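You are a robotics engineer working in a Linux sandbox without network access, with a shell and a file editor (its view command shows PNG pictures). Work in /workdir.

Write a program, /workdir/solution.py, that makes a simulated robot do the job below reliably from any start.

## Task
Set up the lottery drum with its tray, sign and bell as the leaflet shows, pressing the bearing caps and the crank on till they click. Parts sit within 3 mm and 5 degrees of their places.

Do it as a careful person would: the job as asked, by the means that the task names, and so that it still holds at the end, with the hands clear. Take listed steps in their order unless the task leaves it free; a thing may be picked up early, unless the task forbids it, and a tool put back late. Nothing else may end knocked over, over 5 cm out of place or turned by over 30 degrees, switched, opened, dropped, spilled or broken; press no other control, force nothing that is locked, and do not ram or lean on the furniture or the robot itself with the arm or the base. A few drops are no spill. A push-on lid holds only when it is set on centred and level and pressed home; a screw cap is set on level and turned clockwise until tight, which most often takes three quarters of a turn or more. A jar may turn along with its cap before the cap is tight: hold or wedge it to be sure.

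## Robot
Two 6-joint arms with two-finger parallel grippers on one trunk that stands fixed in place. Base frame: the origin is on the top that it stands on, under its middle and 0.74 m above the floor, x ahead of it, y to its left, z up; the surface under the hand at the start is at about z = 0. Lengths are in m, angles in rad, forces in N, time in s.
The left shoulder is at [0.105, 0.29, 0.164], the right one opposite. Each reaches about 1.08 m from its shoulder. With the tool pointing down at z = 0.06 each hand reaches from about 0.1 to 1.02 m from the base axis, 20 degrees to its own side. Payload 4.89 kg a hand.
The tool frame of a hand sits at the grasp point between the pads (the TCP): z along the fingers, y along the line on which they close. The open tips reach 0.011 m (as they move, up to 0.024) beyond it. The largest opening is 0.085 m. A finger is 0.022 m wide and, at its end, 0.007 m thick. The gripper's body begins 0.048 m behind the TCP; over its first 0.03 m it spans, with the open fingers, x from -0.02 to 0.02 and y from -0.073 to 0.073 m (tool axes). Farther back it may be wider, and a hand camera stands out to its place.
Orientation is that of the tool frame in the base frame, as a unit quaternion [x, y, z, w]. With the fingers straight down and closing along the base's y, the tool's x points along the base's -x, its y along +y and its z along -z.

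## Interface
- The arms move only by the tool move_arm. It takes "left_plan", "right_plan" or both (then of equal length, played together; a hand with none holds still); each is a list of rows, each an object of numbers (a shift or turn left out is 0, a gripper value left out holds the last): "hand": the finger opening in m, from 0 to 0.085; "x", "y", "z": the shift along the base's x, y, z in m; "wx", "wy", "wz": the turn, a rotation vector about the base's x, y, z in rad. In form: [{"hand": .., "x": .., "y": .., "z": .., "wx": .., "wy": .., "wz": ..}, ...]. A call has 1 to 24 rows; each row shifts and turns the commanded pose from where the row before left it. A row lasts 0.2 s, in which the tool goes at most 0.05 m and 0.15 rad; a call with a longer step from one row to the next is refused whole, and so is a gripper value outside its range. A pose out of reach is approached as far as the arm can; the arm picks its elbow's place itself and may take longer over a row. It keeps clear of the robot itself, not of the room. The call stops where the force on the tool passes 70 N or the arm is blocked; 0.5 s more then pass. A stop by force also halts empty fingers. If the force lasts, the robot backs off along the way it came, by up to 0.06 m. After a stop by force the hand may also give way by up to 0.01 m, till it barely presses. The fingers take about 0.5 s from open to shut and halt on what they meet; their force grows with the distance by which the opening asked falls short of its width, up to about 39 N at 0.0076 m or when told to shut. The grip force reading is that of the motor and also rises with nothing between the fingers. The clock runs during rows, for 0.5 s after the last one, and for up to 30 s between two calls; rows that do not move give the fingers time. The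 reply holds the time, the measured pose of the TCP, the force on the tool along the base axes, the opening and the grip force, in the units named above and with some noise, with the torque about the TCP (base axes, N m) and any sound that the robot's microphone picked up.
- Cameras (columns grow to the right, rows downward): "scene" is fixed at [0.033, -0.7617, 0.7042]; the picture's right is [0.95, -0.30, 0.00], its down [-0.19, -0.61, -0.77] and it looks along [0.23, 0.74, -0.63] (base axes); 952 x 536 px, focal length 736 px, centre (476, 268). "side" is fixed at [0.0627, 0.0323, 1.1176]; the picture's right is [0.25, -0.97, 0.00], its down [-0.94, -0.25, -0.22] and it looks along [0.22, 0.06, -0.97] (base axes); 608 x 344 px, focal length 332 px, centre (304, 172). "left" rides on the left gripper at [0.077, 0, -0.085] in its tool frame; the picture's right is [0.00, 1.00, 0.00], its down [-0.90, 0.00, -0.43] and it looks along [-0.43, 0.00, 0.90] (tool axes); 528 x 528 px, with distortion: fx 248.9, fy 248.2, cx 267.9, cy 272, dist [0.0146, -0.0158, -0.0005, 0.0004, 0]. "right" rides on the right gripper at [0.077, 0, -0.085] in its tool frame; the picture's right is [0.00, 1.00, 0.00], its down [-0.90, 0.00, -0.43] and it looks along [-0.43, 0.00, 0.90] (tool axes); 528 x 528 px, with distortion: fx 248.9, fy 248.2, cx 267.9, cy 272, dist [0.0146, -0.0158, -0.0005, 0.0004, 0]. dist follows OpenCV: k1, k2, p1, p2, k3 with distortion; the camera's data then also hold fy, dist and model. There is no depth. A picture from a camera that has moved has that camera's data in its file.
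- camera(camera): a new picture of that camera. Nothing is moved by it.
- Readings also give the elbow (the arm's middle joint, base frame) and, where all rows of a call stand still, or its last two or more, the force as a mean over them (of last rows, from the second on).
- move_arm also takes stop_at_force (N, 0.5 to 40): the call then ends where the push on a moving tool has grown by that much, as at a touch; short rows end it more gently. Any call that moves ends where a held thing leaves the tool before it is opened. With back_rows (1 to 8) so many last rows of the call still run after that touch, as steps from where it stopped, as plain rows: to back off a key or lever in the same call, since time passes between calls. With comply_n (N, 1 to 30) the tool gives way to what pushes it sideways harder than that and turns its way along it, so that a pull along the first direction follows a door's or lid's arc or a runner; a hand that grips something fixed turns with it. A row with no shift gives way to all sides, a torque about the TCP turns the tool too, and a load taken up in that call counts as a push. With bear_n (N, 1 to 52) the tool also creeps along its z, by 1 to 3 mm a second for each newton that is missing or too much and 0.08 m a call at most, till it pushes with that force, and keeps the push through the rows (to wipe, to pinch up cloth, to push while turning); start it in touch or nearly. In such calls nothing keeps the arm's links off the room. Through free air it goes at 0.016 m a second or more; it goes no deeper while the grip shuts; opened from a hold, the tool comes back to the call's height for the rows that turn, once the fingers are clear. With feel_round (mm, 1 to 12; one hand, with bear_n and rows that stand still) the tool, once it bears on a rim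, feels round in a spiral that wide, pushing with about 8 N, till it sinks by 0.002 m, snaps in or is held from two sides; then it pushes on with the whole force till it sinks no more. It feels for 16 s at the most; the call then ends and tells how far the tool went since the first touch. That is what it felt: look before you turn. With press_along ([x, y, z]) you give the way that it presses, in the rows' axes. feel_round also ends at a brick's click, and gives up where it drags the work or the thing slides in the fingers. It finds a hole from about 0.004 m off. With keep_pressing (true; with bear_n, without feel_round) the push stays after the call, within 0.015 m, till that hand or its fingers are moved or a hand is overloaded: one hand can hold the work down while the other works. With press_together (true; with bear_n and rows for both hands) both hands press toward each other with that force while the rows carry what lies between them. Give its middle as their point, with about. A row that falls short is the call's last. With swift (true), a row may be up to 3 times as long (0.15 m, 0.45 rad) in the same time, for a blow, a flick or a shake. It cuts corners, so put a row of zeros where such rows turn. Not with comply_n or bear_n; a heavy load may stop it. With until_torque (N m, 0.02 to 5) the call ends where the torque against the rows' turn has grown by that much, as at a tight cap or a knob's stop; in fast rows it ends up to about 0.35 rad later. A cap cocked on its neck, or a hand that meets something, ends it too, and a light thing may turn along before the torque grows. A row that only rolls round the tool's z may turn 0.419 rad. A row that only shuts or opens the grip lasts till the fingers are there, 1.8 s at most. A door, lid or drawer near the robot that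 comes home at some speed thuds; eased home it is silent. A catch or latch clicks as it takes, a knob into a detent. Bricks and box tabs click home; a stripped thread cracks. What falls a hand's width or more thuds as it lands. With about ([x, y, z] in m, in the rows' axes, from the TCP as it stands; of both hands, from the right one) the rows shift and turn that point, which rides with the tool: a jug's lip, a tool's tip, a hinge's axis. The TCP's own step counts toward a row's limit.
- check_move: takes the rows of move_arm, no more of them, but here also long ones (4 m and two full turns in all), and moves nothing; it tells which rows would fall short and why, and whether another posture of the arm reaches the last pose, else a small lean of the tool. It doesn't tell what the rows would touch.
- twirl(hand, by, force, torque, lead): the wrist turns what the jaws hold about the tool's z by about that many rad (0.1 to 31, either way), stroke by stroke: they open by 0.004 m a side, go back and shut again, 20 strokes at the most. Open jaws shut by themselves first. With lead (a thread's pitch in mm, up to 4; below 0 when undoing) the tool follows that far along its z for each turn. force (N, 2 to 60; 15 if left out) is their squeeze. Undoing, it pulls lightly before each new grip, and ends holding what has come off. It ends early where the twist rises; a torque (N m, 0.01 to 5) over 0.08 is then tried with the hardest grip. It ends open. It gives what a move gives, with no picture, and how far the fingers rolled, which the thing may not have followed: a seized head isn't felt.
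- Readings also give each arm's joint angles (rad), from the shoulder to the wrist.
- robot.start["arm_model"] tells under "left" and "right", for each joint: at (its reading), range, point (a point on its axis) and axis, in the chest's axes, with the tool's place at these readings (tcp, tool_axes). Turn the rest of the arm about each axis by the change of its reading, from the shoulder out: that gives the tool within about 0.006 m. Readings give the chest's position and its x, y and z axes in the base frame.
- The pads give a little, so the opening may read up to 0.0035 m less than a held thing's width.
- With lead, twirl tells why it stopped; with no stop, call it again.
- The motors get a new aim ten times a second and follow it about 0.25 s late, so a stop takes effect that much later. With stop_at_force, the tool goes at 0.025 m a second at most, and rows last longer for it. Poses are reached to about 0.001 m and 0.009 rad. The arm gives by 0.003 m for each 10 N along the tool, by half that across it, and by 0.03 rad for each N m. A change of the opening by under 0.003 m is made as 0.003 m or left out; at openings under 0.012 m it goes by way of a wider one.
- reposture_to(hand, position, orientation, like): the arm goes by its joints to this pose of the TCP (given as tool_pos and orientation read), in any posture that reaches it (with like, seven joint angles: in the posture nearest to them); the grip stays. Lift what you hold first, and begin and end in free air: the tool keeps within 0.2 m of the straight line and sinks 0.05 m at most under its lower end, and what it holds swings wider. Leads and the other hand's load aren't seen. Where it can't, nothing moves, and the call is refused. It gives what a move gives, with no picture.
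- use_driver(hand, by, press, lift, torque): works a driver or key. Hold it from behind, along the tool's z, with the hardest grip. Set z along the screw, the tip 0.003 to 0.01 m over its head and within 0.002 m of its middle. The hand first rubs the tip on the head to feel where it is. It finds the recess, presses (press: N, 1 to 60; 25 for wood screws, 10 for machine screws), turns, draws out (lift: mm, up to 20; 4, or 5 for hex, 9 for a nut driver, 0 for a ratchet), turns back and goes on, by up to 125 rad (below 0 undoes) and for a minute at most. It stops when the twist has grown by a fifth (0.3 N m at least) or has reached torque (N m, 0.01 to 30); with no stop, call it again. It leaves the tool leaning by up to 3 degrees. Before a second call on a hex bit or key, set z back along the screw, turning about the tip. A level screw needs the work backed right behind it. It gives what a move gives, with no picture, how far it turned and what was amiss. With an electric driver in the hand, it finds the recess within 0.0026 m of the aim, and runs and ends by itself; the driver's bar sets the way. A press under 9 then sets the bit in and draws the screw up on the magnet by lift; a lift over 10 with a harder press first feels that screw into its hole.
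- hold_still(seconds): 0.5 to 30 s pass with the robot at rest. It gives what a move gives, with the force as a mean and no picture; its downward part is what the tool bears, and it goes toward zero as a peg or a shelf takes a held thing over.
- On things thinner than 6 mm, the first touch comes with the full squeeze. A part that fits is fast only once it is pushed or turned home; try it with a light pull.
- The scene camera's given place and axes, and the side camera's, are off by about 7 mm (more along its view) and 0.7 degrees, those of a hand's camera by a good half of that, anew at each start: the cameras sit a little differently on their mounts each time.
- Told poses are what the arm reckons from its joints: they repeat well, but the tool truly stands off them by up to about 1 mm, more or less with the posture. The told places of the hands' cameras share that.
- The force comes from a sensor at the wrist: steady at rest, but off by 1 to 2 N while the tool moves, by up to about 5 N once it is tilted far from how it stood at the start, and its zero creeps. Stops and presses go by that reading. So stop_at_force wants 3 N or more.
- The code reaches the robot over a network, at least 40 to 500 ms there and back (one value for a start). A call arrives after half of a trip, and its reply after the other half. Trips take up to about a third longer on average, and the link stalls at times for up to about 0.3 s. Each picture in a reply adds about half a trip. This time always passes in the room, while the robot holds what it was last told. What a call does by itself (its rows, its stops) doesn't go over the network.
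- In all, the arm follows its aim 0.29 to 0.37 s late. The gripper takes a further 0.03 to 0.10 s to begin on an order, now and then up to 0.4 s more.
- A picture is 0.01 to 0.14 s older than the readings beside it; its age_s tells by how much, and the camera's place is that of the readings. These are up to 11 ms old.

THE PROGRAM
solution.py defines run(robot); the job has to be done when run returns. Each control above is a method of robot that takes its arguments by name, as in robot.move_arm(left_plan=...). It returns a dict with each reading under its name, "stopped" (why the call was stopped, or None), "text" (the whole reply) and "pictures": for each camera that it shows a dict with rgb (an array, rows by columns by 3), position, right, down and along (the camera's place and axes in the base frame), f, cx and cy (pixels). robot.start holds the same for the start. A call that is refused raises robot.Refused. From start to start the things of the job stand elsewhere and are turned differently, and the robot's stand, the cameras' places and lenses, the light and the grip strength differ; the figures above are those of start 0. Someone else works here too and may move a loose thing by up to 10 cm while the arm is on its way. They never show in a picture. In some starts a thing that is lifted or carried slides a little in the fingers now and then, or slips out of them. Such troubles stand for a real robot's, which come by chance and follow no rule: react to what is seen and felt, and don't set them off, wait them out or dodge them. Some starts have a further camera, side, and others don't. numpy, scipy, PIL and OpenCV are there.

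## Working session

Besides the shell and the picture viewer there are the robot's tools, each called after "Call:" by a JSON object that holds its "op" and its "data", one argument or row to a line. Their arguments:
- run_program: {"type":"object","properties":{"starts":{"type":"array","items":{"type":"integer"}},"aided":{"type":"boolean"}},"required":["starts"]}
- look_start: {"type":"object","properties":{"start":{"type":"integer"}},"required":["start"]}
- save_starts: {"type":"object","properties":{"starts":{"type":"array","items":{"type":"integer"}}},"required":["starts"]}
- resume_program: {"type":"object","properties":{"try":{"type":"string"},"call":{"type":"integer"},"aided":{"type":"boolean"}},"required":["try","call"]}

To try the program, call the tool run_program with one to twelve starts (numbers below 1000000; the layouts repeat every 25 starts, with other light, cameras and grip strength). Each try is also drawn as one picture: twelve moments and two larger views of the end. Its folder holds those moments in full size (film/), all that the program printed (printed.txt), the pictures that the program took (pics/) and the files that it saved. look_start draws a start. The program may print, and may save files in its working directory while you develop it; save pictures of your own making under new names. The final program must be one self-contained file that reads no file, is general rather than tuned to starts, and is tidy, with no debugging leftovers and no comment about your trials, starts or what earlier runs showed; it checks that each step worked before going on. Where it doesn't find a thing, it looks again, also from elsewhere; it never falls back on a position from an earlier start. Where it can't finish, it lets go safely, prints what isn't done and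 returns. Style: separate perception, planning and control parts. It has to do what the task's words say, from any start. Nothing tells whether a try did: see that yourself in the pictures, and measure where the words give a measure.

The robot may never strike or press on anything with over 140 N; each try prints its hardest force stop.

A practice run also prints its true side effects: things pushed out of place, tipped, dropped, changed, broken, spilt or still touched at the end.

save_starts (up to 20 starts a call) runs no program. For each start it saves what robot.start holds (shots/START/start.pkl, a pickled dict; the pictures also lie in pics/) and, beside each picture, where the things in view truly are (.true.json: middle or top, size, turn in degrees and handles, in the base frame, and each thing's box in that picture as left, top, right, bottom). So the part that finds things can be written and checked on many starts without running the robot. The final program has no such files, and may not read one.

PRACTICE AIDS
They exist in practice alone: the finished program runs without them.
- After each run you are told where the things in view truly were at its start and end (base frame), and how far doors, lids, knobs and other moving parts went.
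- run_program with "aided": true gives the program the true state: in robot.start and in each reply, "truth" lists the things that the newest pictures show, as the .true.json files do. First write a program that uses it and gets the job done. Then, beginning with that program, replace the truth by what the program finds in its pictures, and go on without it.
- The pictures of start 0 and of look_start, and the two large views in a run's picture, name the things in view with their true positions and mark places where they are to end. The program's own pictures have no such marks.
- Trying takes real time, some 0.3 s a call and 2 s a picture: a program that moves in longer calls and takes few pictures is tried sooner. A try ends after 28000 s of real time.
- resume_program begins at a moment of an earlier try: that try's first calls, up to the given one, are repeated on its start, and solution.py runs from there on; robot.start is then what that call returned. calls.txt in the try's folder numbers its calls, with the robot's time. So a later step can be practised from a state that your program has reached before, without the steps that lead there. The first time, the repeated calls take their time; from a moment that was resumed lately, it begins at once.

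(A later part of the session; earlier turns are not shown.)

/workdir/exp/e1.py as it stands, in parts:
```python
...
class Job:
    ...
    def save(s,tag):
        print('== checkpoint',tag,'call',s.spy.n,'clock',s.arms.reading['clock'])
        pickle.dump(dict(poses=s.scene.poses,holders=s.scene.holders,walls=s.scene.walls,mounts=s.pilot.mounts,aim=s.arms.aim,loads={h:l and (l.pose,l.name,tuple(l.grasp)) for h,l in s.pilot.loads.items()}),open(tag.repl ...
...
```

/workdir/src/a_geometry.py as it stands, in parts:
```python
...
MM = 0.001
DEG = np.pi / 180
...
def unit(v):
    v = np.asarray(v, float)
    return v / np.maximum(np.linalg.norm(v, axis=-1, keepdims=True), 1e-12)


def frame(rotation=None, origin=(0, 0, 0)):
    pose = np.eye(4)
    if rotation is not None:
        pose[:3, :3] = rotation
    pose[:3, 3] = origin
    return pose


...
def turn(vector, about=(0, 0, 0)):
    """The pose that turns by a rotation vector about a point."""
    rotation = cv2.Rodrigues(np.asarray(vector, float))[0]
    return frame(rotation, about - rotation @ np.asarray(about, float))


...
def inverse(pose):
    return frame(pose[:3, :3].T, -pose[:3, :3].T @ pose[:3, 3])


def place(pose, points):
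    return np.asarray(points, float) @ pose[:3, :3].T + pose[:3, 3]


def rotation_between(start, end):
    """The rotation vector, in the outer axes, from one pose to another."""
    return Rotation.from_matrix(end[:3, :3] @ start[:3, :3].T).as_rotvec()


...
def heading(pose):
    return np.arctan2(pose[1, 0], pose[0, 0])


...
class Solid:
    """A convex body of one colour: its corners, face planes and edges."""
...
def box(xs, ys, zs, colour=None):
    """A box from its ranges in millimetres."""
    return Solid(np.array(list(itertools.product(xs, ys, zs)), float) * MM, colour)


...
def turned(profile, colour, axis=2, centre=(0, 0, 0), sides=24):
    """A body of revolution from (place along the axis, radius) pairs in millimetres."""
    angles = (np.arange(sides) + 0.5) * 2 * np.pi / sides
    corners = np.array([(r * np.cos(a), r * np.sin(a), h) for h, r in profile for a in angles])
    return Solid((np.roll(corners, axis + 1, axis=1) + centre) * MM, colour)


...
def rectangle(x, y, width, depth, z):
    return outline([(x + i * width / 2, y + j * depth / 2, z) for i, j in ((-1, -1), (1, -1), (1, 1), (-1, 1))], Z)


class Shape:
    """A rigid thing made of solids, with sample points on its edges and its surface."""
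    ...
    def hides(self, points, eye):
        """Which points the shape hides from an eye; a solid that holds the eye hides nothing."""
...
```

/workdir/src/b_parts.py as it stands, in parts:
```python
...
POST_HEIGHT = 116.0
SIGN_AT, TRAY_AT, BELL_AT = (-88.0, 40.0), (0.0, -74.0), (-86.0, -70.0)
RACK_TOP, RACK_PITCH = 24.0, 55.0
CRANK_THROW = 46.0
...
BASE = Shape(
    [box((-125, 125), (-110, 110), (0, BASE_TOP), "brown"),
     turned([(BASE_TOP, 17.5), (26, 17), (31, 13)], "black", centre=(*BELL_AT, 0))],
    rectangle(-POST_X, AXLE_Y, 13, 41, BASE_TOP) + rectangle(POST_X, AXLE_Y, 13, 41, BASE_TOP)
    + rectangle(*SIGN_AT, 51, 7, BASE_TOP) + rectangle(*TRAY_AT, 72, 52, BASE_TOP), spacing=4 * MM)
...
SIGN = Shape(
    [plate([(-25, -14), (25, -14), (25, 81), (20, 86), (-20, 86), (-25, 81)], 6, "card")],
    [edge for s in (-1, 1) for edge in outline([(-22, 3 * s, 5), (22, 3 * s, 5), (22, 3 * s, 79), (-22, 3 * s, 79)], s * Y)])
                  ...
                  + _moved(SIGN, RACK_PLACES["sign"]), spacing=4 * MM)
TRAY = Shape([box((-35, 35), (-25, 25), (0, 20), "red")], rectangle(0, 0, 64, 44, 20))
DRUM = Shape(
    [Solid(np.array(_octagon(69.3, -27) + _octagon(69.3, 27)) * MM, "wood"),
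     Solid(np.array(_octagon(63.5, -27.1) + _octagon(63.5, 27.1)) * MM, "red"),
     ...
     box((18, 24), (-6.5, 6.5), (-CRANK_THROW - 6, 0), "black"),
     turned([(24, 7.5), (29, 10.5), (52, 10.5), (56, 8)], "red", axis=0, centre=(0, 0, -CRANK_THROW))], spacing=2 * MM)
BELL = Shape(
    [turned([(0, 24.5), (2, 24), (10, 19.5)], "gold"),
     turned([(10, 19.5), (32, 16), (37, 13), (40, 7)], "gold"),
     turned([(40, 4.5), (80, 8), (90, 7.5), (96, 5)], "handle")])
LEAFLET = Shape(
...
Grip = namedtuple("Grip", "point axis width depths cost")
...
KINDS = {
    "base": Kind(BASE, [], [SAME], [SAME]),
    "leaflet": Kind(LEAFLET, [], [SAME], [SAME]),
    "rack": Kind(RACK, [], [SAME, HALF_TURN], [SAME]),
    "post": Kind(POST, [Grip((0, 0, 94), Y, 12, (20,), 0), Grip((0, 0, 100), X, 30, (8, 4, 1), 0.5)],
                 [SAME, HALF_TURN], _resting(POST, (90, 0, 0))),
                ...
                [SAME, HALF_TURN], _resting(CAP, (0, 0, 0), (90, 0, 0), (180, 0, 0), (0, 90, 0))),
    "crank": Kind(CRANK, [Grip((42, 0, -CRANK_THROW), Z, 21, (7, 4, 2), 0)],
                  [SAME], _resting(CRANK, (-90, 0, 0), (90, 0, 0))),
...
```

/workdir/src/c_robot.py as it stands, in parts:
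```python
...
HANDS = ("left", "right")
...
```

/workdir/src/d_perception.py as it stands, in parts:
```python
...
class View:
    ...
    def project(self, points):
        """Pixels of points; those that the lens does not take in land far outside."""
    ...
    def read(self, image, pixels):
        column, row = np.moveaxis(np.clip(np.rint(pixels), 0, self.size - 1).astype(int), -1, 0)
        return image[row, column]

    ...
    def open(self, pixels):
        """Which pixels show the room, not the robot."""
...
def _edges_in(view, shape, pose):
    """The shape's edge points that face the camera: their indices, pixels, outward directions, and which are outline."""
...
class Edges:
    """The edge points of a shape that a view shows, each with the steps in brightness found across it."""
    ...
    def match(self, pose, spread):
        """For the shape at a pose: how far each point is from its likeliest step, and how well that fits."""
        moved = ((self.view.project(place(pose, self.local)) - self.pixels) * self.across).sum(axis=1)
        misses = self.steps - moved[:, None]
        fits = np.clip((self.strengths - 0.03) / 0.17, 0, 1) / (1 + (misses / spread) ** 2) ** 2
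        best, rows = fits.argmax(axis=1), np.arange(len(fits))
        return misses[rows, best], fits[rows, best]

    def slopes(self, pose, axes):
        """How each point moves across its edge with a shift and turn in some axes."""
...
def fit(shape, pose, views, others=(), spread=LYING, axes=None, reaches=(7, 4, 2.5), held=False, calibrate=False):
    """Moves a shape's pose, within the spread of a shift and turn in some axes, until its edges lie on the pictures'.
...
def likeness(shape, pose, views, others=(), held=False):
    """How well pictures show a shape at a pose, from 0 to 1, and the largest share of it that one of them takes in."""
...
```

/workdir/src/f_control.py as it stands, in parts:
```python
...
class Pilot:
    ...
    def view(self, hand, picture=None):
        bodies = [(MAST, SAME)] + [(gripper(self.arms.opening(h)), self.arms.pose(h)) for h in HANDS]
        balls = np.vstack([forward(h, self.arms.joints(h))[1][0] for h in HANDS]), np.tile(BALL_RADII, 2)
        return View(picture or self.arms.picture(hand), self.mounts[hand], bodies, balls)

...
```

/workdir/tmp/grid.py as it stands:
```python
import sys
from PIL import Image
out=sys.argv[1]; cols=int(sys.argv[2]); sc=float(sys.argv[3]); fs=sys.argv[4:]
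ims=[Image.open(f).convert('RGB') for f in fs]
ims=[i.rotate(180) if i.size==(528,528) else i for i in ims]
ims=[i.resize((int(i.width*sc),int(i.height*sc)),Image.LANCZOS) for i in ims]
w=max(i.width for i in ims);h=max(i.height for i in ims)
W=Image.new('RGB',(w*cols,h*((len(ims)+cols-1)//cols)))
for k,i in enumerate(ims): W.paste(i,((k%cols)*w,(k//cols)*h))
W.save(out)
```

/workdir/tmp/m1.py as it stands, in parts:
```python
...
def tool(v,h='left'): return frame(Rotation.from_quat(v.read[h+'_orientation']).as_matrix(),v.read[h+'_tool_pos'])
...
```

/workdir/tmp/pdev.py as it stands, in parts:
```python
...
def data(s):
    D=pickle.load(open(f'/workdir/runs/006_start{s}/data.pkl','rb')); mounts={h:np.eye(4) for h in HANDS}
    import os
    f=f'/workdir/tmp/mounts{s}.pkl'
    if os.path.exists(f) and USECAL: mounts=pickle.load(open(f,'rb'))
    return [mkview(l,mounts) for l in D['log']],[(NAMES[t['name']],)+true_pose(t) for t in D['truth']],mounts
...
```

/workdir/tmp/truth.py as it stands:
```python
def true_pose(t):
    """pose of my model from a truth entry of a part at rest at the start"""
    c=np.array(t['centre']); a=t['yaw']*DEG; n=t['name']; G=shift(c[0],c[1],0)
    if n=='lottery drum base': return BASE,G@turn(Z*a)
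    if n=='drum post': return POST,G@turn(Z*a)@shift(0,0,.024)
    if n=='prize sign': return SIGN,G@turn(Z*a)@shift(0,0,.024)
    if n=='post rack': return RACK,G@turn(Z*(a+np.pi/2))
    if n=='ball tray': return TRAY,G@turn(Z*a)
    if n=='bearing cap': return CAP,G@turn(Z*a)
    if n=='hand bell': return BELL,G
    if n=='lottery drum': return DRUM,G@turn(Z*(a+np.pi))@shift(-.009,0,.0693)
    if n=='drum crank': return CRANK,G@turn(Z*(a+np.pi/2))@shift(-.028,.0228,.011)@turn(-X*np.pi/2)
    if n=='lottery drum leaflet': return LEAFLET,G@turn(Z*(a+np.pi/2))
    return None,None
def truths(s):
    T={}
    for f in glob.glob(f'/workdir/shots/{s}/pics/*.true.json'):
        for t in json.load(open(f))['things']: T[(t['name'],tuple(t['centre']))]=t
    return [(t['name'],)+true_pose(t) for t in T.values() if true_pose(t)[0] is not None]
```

Call:
{"op": "resume_program", "data": {
  "try": "014_start0",
  "call": 294,
  "aided": true
}}

```text
start 0: the program ran to its end; ended at 665 s after 65 calls; force stops 0; side effects: none; picture: runs/015_start0/film.png
truly, at the start (base frame, m): lottery drum base middle [0.409, 0.011, 0.016], turned -82.0 degrees; drum post middle [0.43, 0.295, 0.074], turned 29.0 degrees; drum post middle [0.456, 0.247, 0.074], turned 29.0 degrees; lottery drum middle [0.452, -0.213, 0.069], turned 92.0 degrees; ball tray middle [0.188, -0.053, 0.01], turned 2.0 degrees; hand bell middle [0.348, -0.351, 0.048], turned -112.0 degrees; prize sign middle [0.403, 0.343, 0.06], turned 29.0 degrees; bearing cap middle [0.179, 0.058, 0.011], turned -93.0 degrees; bearing cap middle [0.268, 0.34, 0.011], turned -128.0 degrees; drum crank middle [0.312, -0.241, 0.011], turned -150.0 degrees; lottery drum leaflet middle [0.641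, 0.052, 0.133], turned -84.0 degrees; post rack middle [0.43, 0.295, 0.012], turned -61.0 degrees
truly, at the end (base frame, m): lottery drum base middle [0.407, 0.012, 0.016], turned -82.0 degrees; drum post middle [0.448, -0.021, 0.072], turned 9.0 degrees; drum post middle [0.436, 0.056, 0.072], turned 9.0 degrees; lottery drum middle [0.443, 0.008, 0.117], turned 9.0 degrees; ball tray middle [0.335, 0.001, 0.027], turned -81.0 degrees; hand bell middle [0.327, 0.087, 0.07], turned -101.0 degrees; prize sign middle [0.434, 0.105, 0.058], turned -82.0 degrees; bearing cap middle [0.436, 0.056, 0.139], turned 9.0 degrees; bearing cap middle [0.448, -0.021, 0.139], turned -172.0 degrees; drum crank middle [0.44, -0.064, 0.098], turned -171.0 degrees; post rack middle [0.429, 0.295, 0.012], turned -61.0 degrees; lottery drum leaflet middle [0.641, 0.052, 0.133], turned -84.0 degrees
2 tilt 90 [0.023, 0.211] {}
      truth drum crank [ 80.12  17.26 102.72] yaw -89.8 tilt 90 [0.073, 0.132] {}
      truth lottery drum [  8.73  34.06 116.69] yaw 90.2 tilt 90 [0.023, 0.211] {}
      truth drum crank [ 80.12  17.26 102.72] yaw -89.8 tilt 90 [0.073, 0.132] {}
sign left slant 0 0 width 0.006 0.026000000000000002 cost 0.15
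   refit sign [-1.6   0.28 -0.22 -0.07 -0.01  0.59] [0.96 1.  ]
   touched False
   width 0.0059 force [0.1 0.3 0.6]
   lifted force [ 0.3  0.2 -0.2]
   refit base [ 0.2   0.13  0.   -0.   -0.04  0.34] [0.64 0.41]
   in hand [-2.18  0.47  1.51 -0.    0.67  0.11] [0.9 1. ]
    above off seat [ 0.23  0.15 18.71  0.2  -0.11 -0.23] force [0.3 0.1 0.2] w 0.0059
   [32] {'stop_at_force': 5} stopped: stopped in row 8 (left hand): force
    down True off seat [-0.14 -0.31 11.01  0.13 -0.02 -0.23] force [-0.3  0.6 -0.1] w 0.0059
   [33] {'bear_n': 10, 'feel_round': 4, 'press_along': [0, 0, -1]} stopped: stopped in row 2 (left hand): it sank and bears again, or is held from two sides; the commanded pose is now the measured one | the left tool went since the first touch: [-0.004, 0.0019, 0.0001]
    felt off seat [-2.07 -2.53 -0.17  1.23 -0.59  0.01] force [-0.4  0.6  1.1] w 0.0059
   placed [-2.75 -2.47 -2.61 -0.39  1.28  0.1 ] [0.91 0.91]
      truth lottery drum base [-1.39 -2.11 15.71] yaw -0.1 tilt 0 [0.0, 0.031] {}
      truth prize sign [-89.64  37.74  57.73] yaw -0.1 tilt 0 [0.008, 0.108] {}
== checkpoint sign call 36 clock 616.9
bell right slant 0 0 width 0.016 0.036000000000000004 cost 0.18
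   refit bell [-0.44 -0.53  0.43  0.06  0.01 -2.63] [0.63 1.  ]
   touched False
   width 0.0164 force [1.3 0.5 0.4]
   lifted force [ 0.8  0.4 -1.7]
   refit base [-0.55 -2.33  0.01  0.05  0.12  0.13] [0.55 0.31]
   in hand [ 2.78  0.04 -2.82 -0.07 -1.16  0.  ] [0.54 1.  ]
    above off seat [ 1.04  0.47 13.6   0.29  0.11 -0.11] force [-0.3  0.  -0.7] w 0.0164
   [59] {'stop_at_force': 5} stopped: stopped in row 13 (right hand): force
    down True off seat [ 1.32  0.9   0.09  0.21  0.04 -0.11] force [0.3 0.8 1.4] w 0.0164
   placed [ 2.11  6.47  2.49  2.85 -0.37  1.34] [0.46 1.  ]
      truth lottery drum base [-0.88  0.24 15.7 ] yaw -0.2 tilt 0 [0.0, 0.031] {}
      truth hand bell [-86.63 -68.13  69.67] yaw -19.2 tilt 0 [0.022, 0.118] {}
== checkpoint bell call 62 clock 663.1
      truth lottery drum [  8.08  35.44 116.66] yaw 90.8 tilt 90 [0.019, 0.215] {}
      truth drum crank [78.94 22.15 97.79] yaw -89.2 tilt 90 [0.064, 0.132] {}
```

```bash
cd /workdir; cut -c1-220 runs/015_start0/printed.txt | head -22; ls runs/015_start0/pics | grep png
```

```text
[-0.5  0.6 -1.2] [ 1.  -0.5 -1.4]
      truth lottery drum [  9.13  37.03 117.69] yaw -90.8 tilt 90 [0.038, 0.197] {}
      truth drum crank [ 80.7   14.16 116.72] yaw -89.8 tilt 90 [0.106, 0.128] {}
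== checkpoint clicked call 3 clock 546.6
      truth lottery drum [  8.73  34.06 116.69] yaw 90.2 tilt 90 [0.023, 0.211] {}
      truth drum crank [ 80.12  17.26 102.72] yaw -89.8 tilt 90 [0.073, 0.132] {}
      truth lottery drum [  8.73  34.06 116.69] yaw 90.2 tilt 90 [0.023, 0.211] {}
      truth drum crank [ 80.12  17.26 102.72] yaw -89.8 tilt 90 [0.073, 0.132] {}
      truth lottery drum [  8.73  34.06 116.69] yaw 90.2 tilt 90 [0.023, 0.211] {}
      truth drum crank [ 80.12  17.26 102.72] yaw -89.8 tilt 90 [0.073, 0.132] {}
sign left slant 0 0 width 0.006 0.026000000000000002 cost 0.15
   refit sign [-1.6   0.28 -0.22 -0.07 -0.01  0.59] [0.96 1.  ]
   touched False
   width 0.0059 force [0.1 0.3 0.6]
   lifted force [ 0.3  0.2 -0.2]
   refit base [ 0.2   0.13  0.   -0.   -0.04  0.34] [0.64 0.41]
   in hand [-2.18  0.47  1.51 -0.    0.67  0.11] [0.9 1. ]
    above off seat [ 0.23  0.15 18.71  0.2  -0.11 -0.23] force [0.3 0.1 0.2] w 0.0059
   [32] {'stop_at_force': 5} stopped: stopped in row 8 (left hand): force
    down True off seat [-0.14 -0.31 11.01  0.13 -0.02 -0.23] force [-0.3  0.6 -0.1] w 0.0059
   [33] {'bear_n': 10, 'feel_round': 4, 'press_along': [0, 0, -1]} stopped: stopped in row 2 (left hand): it sank and bears again, or is held from two sides; the commanded pose is now the measured one | the left tool wen
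    felt off seat [-2.07 -2.53 -0.17  1.23 -0.59  0.01] force [-0.4  0.6  1.1] w 0.0059
344_right.png
347_right.png
349_right.png
351_right.png
354_right.png
359_left.png
373_left.png
383_left.png
389_right.png
401_right.png
411_right.png
412_right.png
413_scene.png
```

```bash
cd /workdir; P=runs/015_start0/pics; python tmp/grid.py tmp/a.png 3 1 $P/359_left.png $P/373_left.png $P/383_left.png $P/389_right.png $P/401_right.png $P/411_right.png; python - <<'E'
from PIL import Image
im=Image.open('/workdir/runs/015_start0/pics/413_scene.png').convert('RGB').crop((420,90,780,370)).resize((1080,840),Image.LANCZOS).point(lambda v:255*(v/255)**0.7); im.save('/workdir/tmp/b.png')
E
```

```text
(no output)
```

View /workdir/tmp/a.png

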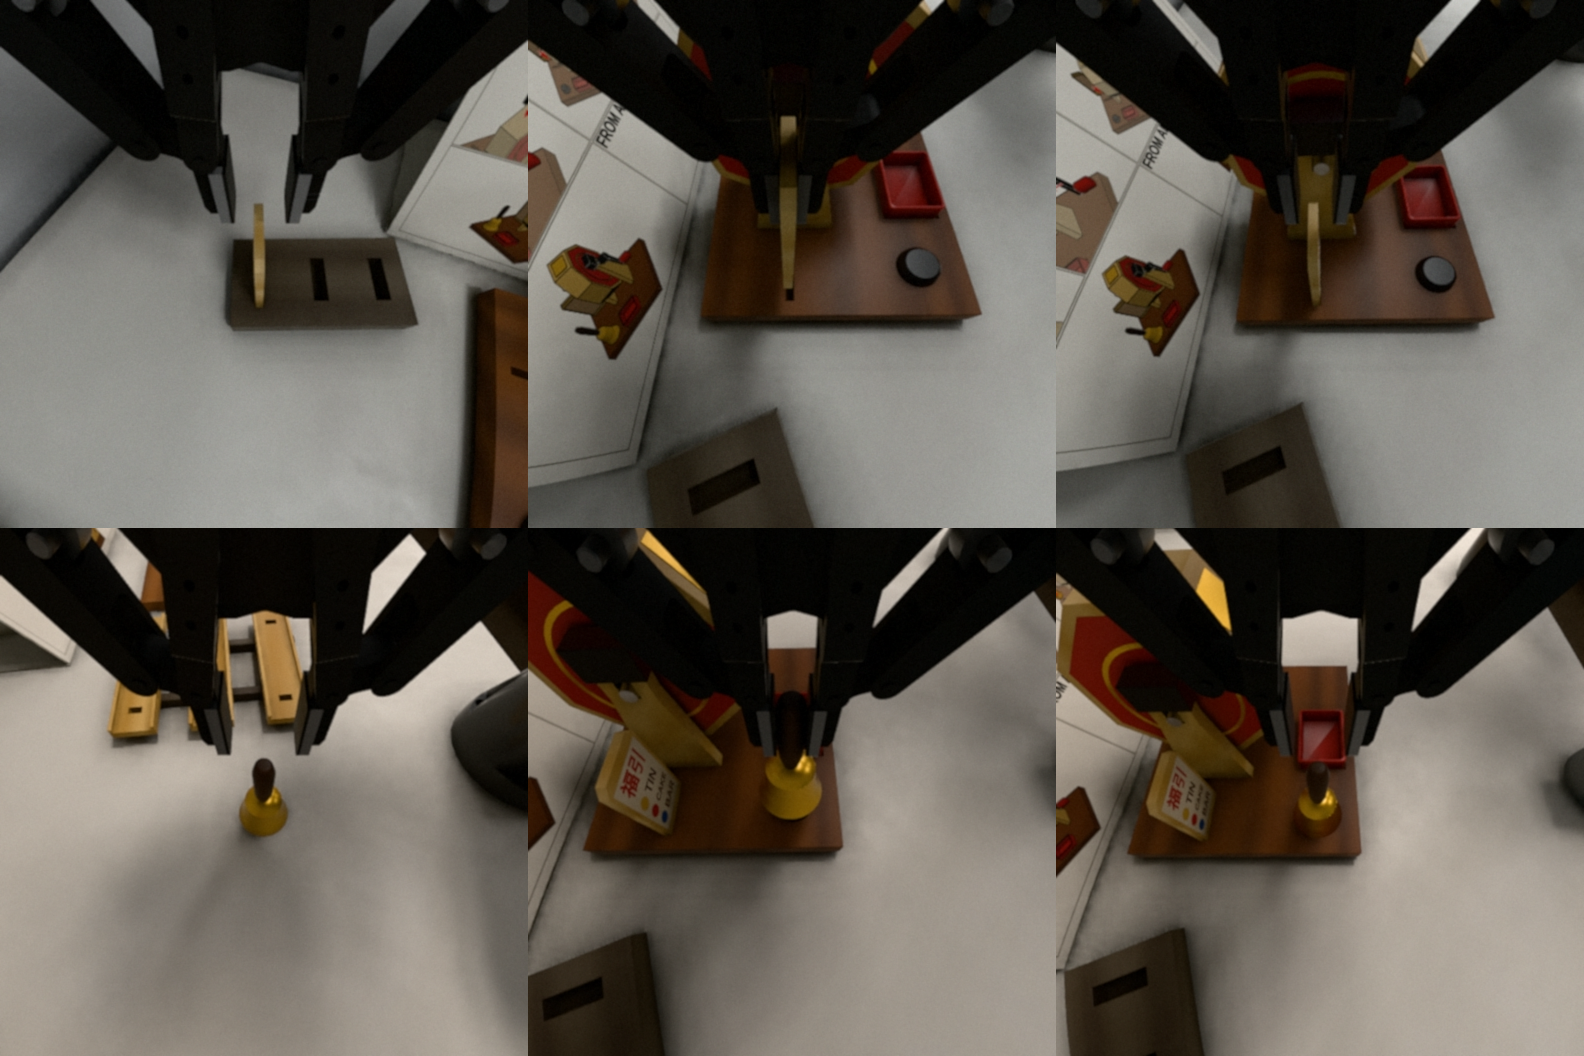

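View /workdir/tmp/b.png

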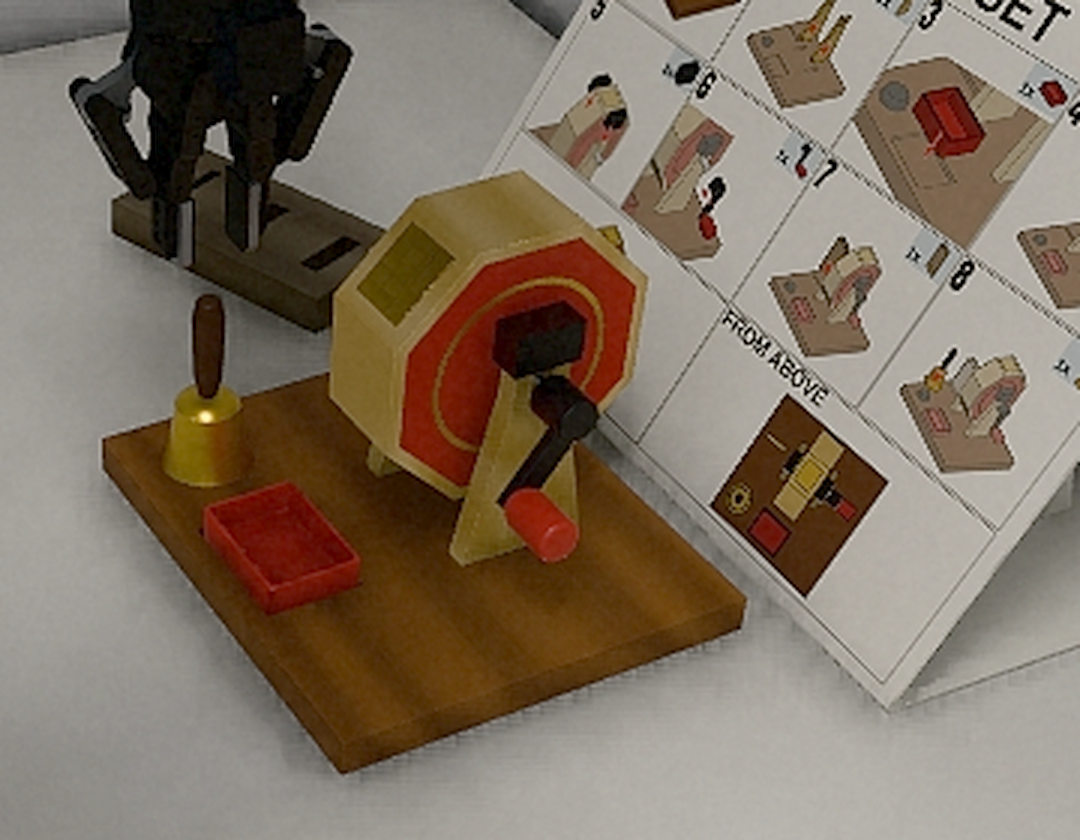

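```bash
cd /workdir; cat > tmp/t13.py <<'E'
exec(open('/workdir/tmp/pdev.py').read())
R={}
for s in range(25,37):
    V,T,M=data(s)
    for v in V:
        if v.tag not in KINDS: continue
        k=v.tag; c=min([t for t in T if t[0]==k],key=lambda t:np.linalg.norm(t[2][:2,3]-v.tool[:2,3])); oth=[(t[1],t[2]) for t in T if t is not c]
        P=fit(c[1],c[2],[v],oth); 
        G=frame(turn(heading(v.tool)*Z)[:3,:3],place(c[2],c[1].centre)); e=place(inverse(G),place(P,c[1].centre))*1000
        P6=fit(c[1],P,[v],oth,spread=np.array([5*MM]*3+[.1*DEG,.1*DEG,5*DEG])); e6=place(inverse(G),place(P6,c[1].centre))*1000
        R.setdefault(k,[]).append(np.r_[e[:2],rotation_between(c[2],P)[2]/DEG,likeness(c[1],P,[v],oth)[0],e6])
for k,r in R.items():
    r=np.array(r); print(k,len(r),'mean',r.mean(0),'sd',r.std(0),'min like',r[:,3].min().round(2))
E
python tmp/t13.py; P=runs/005_start0; ls $P/*.png | tr '\n' ' '
```

```text
post 11 mean [-0.26 -0.28  0.2   0.91 -0.48 -0.26 -0.67] sd [0.56 0.49 0.33 0.04 0.59 0.5  0.62] min like 0.85
sign 8 mean [-0.18 -0.24 -0.12  0.75 -0.23 -0.24 -0.33] sd [0.42 0.67 0.36 0.04 0.44 0.67 0.19] min like 0.69
cap 17 mean [-0.22 -0.24  0.05  0.82 -0.19 -0.23  0.15] sd [0.54 0.43 0.48 0.09 0.58 0.44 0.88] min like 0.67
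crank 9 mean [ 0.29 -0.45 -0.85  0.72  0.23 -0.48 -0.46] sd [0.44 0.35 0.55 0.05 0.4  0.36 0.56] min like 0.63
drum 9 mean [-0.54 -0.29  0.01  0.8  -0.58 -0.29 -0.54] sd [0.46 0.51 0.4  0.06 0.46 0.51 0.19] min like 0.69
tray 8 mean [ 0.01 -0.17 -0.08  0.72 -1.19 -0.06 -2.16] sd [0.5  0.46 0.17 0.07 0.97 0.57 0.89] min like 0.58
bell 9 mean [ 0.16 -0.19  0.82  0.67  1.38 -0.2   3.68] sd [0.54 0.6  5.55 0.03 0.53 0.49 0.74] min like 0.62
runs/005_start0/cap_own.png runs/005_start0/cap_pre.png runs/005_start0/cap_under.png runs/005_start0/cap_under2.png runs/005_start0/dummy.png runs/005_start0/film.png runs/005_start0/g_back0.png runs/005_start0/g_back12.png runs/005_start0/g_back22.png runs/005_start0/g_back37.png runs/005_start0/g_back60.png runs/005_start0/g_back85.png runs/005_start0/g_front0.png runs/005_start0/g_side0.png runs/005_start0/g_side85.png runs/005_start0/own0.png runs/005_start0/own12.png runs/005_start0/own22.png runs/005_start0/own37.png runs/005_start0/own60.png runs/005_start0/own85.png runs/005_start0/post_edge.png runs/005_start0/post_edge2.png runs/005_start0/post_face.png runs/005_start0/post_face2.png runs/005_start0/post_own.png runs/005_start0/post_pre.png runs/005_start0/sign_edge.png runs/005_start0/sign_face.png runs/005_start0/sign_own.png runs/005_start0/sign_pre.png 
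```

```bash
cd /workdir; cat >> tmp/pdev.py <<'E'
def overlay(v,shape,P,size=400,pad=1.25,draw=True,gam=0.6):
    c=v.project(place(P,shape.corners)); mid=(c.min(0)+c.max(0))/2; r=(c.max(0)-c.min(0)).max()/2*pad; k=size/(2*r)
    A=np.array([[-k,0,size/2+k*mid[0]],[0,-k,size/2+k*mid[1]]]); im=cv2.warpAffine(v.rgb,A,(size,size),flags=cv2.INTER_CUBIC); im=(255*(im/255.)**gam).astype(np.uint8).copy()
    if draw:
        picked,px,ac,rim=_edges_in(v,shape,P); ok=~shape.hides(shape.edge_points[picked],place(inverse(P),v.eye))
        for p,m in zip(px[ok],rim[ok]): cv2.circle(im,tuple(np.rint(A@np.r_[p,1]).astype(int)),1,(0,255,0) if m else (0,255,255),-1)
    return im
E
cat > tmp/t14.py <<'E'
exec(open('/workdir/tmp/pdev.py').read())
ims={k:[] for k in sys.argv[1:]}
for s in range(25,37):
    V,T,M=data(s)
    for v in V:
        if v.tag not in ims: continue
        k=v.tag; c=min([t for t in T if t[0]==k],key=lambda t:np.linalg.norm(t[2][:2,3]-v.tool[:2,3])); oth=[(t[1],t[2]) for t in T if t is not c]
        P=fit(c[1],c[2],[v],oth); ims[k].append(overlay(v,c[1],P))
save('tmp/a.png',[i for k in ims for i in ims[k][:4]],4)
E
python tmp/t14.py tray bell crank
```

```text
(no output)
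```

View /workdir/tmp/a.png

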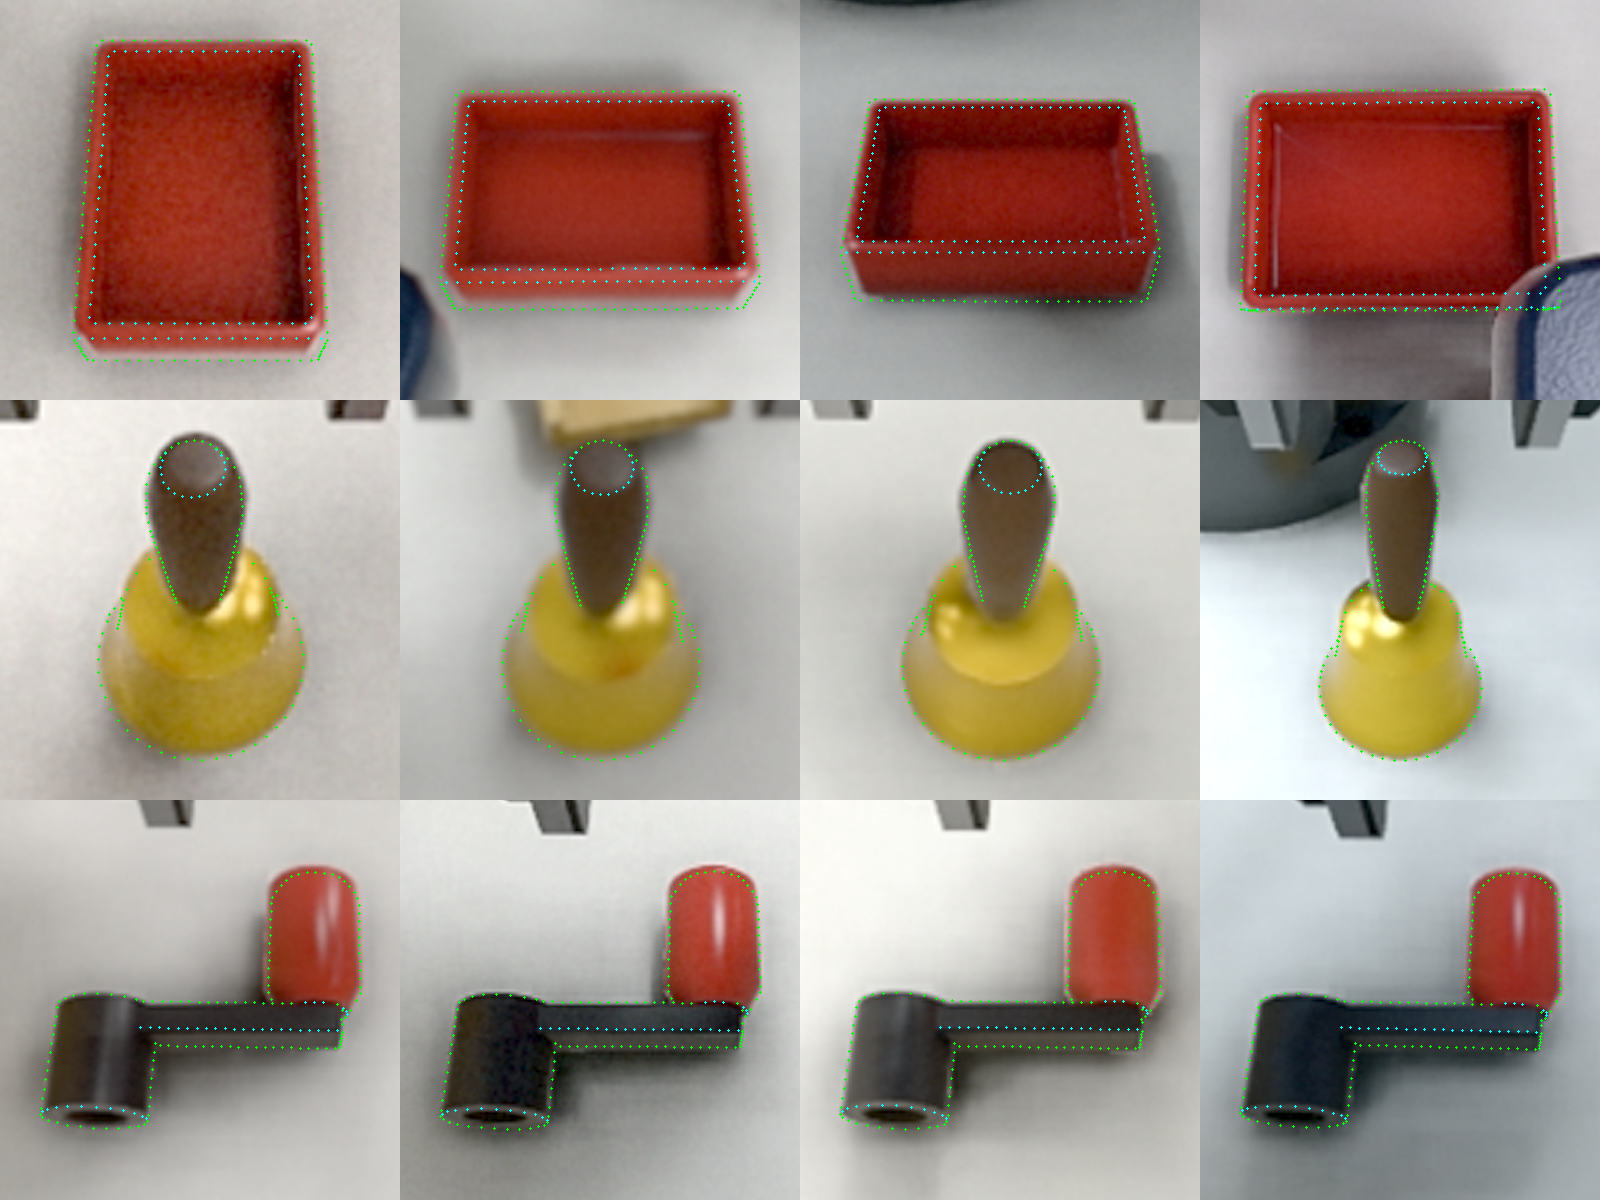

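```bash
cd /workdir; python - <<'E'
p='/workdir/src/b_parts.py'; s=open(p).read()
s=s.replace('''TRAY = Shape([box((-35, 35), (-25, 25), (0, 20), "red")], rectangle(0, 0, 64, 44, 20))''',
'''TRAY = Shape(
    [Solid(np.array([(i * x, j * y, z) for x, y in ((34.8, 22), (32, 24.8)) for i in (-1, 1) for j in (-1, 1)
                     for z in (0.5, 19.6)]) * MM, "red")], rectangle(0, 0, 64.5, 44.5, 19.6))''')
s=s.replace("[(24, 7.5), (29, 10.5), (52, 10.5), (56, 8)]","[(24, 8), (28, 11), (53, 11), (56, 9.3)]")
s=s.replace('''[turned([(0, 24.5), (2, 24), (10, 19.5)], "gold"),
     turned([(10, 19.5), (32, 16), (37, 13), (40, 7)], "gold"),
     turned([(40, 4.5), (80, 8), (90, 7.5), (96, 5)], "handle")])''','''[turned([(0, 24.5), (2, 24), (10, 20)], "gold"),
     turned([(10, 20), (34, 16.8), (39, 13.5), (42, 7)], "gold"),
     turned([(42, 5), (78, 8.3), (88, 8.3), (93, 7), (96, 4.8)], "handle")])''')
s=s.replace("Grip((42, 0, -CRANK_THROW), Z, 21, (7, 4, 2), 0)","Grip((41, 0, -CRANK_THROW), Z, 22, (7, 4, 2), 0)")
open(p,'w').write(s)
E
python tmp/t13.py | tail -4
cat > tmp/t15.py <<'E'
exec(open('/workdir/tmp/pdev.py').read())
F={'post1':(-39,35,12,26),'post2':(39,35,12,26),'sign':(-88,40,30,8),'tray':(0,-74,40,30),'boss':(-86,-70,22,22)}
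R={k:[] for k in F}; ims=[]
for s in range(25,37):
    V,T,M=data(s); B=[t[2] for t in T if t[0]=='base'][0]; oth=[(t[1],t[2]) for t in T if t[0]!='base']
    for h in HANDS:
        vs=[v for v in V if v.hand==h and v.tag=='cal']
        if not vs: continue
        P=fit(BASE,B,vs,oth); E=[Edges(v,BASE,P,oth,3) for v in vs]
        for k,(x,y,a,b) in F.items():
            A=[];r=[]
            for e in E:
                m=(np.abs(e.local[:,0]*1000-x)<a)&(np.abs(e.local[:,1]*1000-y)<b)
                if k=='boss': m&=e.rim
                miss,f=e.match(P,2.0); S=e.slopes(P,P)[:,:2]*MM; out=np.abs(S).sum(1)*0
                cen=e.view.project(place(P,np.array([x,y,22])*MM)); grow=np.sign(((e.pixels-cen)*e.across).sum(1))*np.linalg.norm(S,axis=1)
                A.append((np.c_[S,grow]*f[:,None])[m]); r.append((miss*f)[m])
            R[k].append(np.linalg.lstsq(np.vstack(A),np.concatenate(r),rcond=None)[0])
        if len(ims)<4 and h=='left': ims.append(overlay(vs[0],Shape(BASE.solids[1:]),P,pad=2))
for k in R: print(k,np.median(R[k],0),np.std(R[k],0))
for f in('sign_face','sign_edge'): ims.append(cv2.resize(cv2.imread(f'runs/005_start0/{f}.png')[::-1,::-1,::-1],(400,400)))
for s in range(25,37):
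    V,T,M=data(s); S=[t[2] for t in T if t[0]=='sign'][0]; K=[t[2] for t in T if t[0]=='rack'][0]; away=unit((S-K)[:3,3]*(1,1,0))
    for v in V:
        if unit(v.eye-S[:3,3])@away>0.5 and v.open(v.project(place(S,SIGN.corners))).all() and len(ims)<8: ims.append(overlay(v,SIGN,S,pad=2,draw=False)); break
save('tmp/a.png',ims,4)
E
python tmp/t15.py
```

```text
crank 9 mean [ 0.18 -0.61 -0.47  0.76  0.04 -0.68 -0.88] sd [0.48 0.33 0.44 0.03 0.48 0.33 0.69] min like 0.7
drum 9 mean [-0.54 -0.29  0.01  0.8  -0.58 -0.29 -0.54] sd [0.46 0.51 0.4  0.06 0.46 0.51 0.19] min like 0.69
tray 8 mean [-0.17 -0.05  0.03  0.82 -0.3  -0.04 -0.27] sd [0.6  0.48 0.31 0.07 0.71 0.48 0.58] min like 0.66
bell 9 mean [ 0.39 -0.24 -0.33  0.75  0.75 -0.25  1.34] sd [0.49 0.52 1.7  0.05 0.46 0.51 0.66] min like 0.67
post1 [0.01 0.02 0.04] [0.1  0.1  0.03]
post2 [0.09 0.06 0.1 ] [0.1  0.09 0.04]
sign [ 0.06 -0.01  0.05] [0.11 0.08 0.04]
tray [0.11 0.   0.2 ] [0.12 0.08 0.05]
boss [0.76 1.77 0.07] [0.2  0.22 0.15]
```

View /workdir/tmp/a.png

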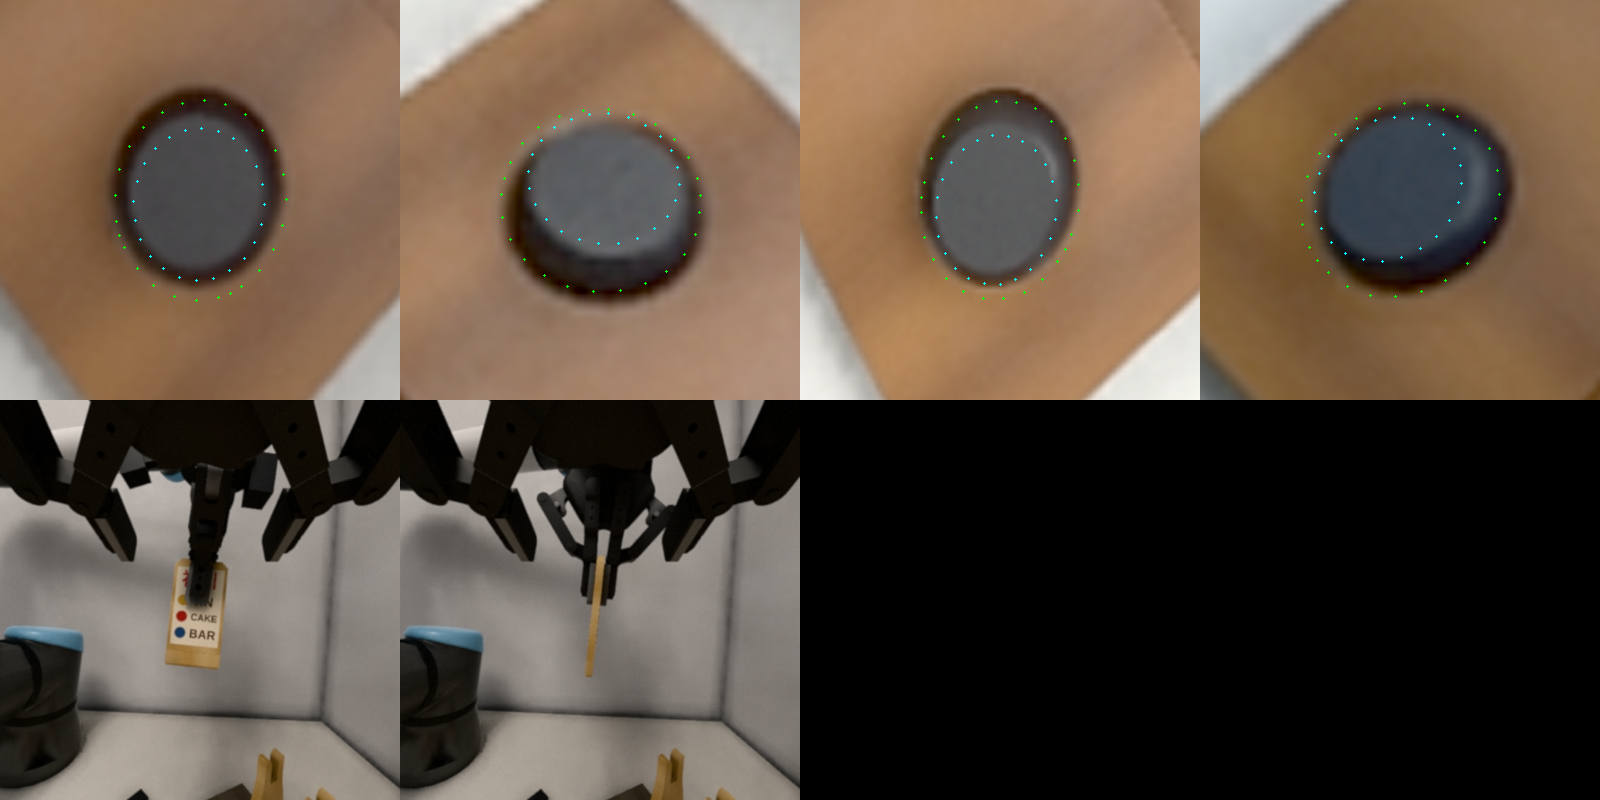

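```bash
cd /workdir; sed -i 's/(-86.0, -70.0)/(-85.0, -68.0)/; s/\[(BASE_TOP, 17.5), (26, 17), (31, 13)\]/[(BASE_TOP, 17.5), (29.5, 16), (31, 14)]/' src/b_parts.py
cat > tmp/t16.py <<'E'
exec(open('/workdir/tmp/pdev.py').read())
C=[]
for s in range(25,37):
    V,T,M=data(s); S=[t[2] for t in T if t[0]=='sign'][0]; K=[t[2] for t in T if t[0]=='rack'][0]; away=unit((S-K)[:3,3]*(1,1,0))
    print(s,np.round(away,2),np.round(K[:2,3],2),end=';')
    for v in V:
        if v.open(v.project(place(S,SIGN.corners))).mean()>0.7: C.append((unit(v.eye-S[:3,3])@away,overlay(v,SIGN,S,pad=1.8,draw=False,size=300)))
C.sort(key=lambda c:-c[0]); print([round(c[0],2) for c in C[:8]])
save('tmp/a.png',[c[1] for c in C[:8]],4)
E
python tmp/t16.py
```

```text
25 [-0.49  0.87  0.  ] [0.43 0.3 ];26 [-0.16  0.99  0.  ] [0.21 0.21];27 [-0.04  1.    0.  ] [0.4  0.34];28 [-0.4   0.92  0.  ] [0.26 0.2 ];29 [-0.65  0.76  0.  ] [0.28 0.27];30 [0.07 1.   0.  ] [0.51 0.45];31 [0. 1. 0.] [0.42 0.24];32 [-0.27  0.96  0.  ] [0.36 0.31];33 [-0.26  0.97  0.  ] [0.4  0.33];34 [0.22 0.98 0.  ] [0.47 0.06];35 [-0.05  1.    0.  ] [0.36 0.3 ];36 [-0.18  0.98  0.  ] [0.44 0.31];[np.float64(0.48), np.float64(0.4), np.float64(0.4), np.float64(0.39), np.float64(0.38), np.float64(0.38), np.float64(0.36), np.float64(0.34)]
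```

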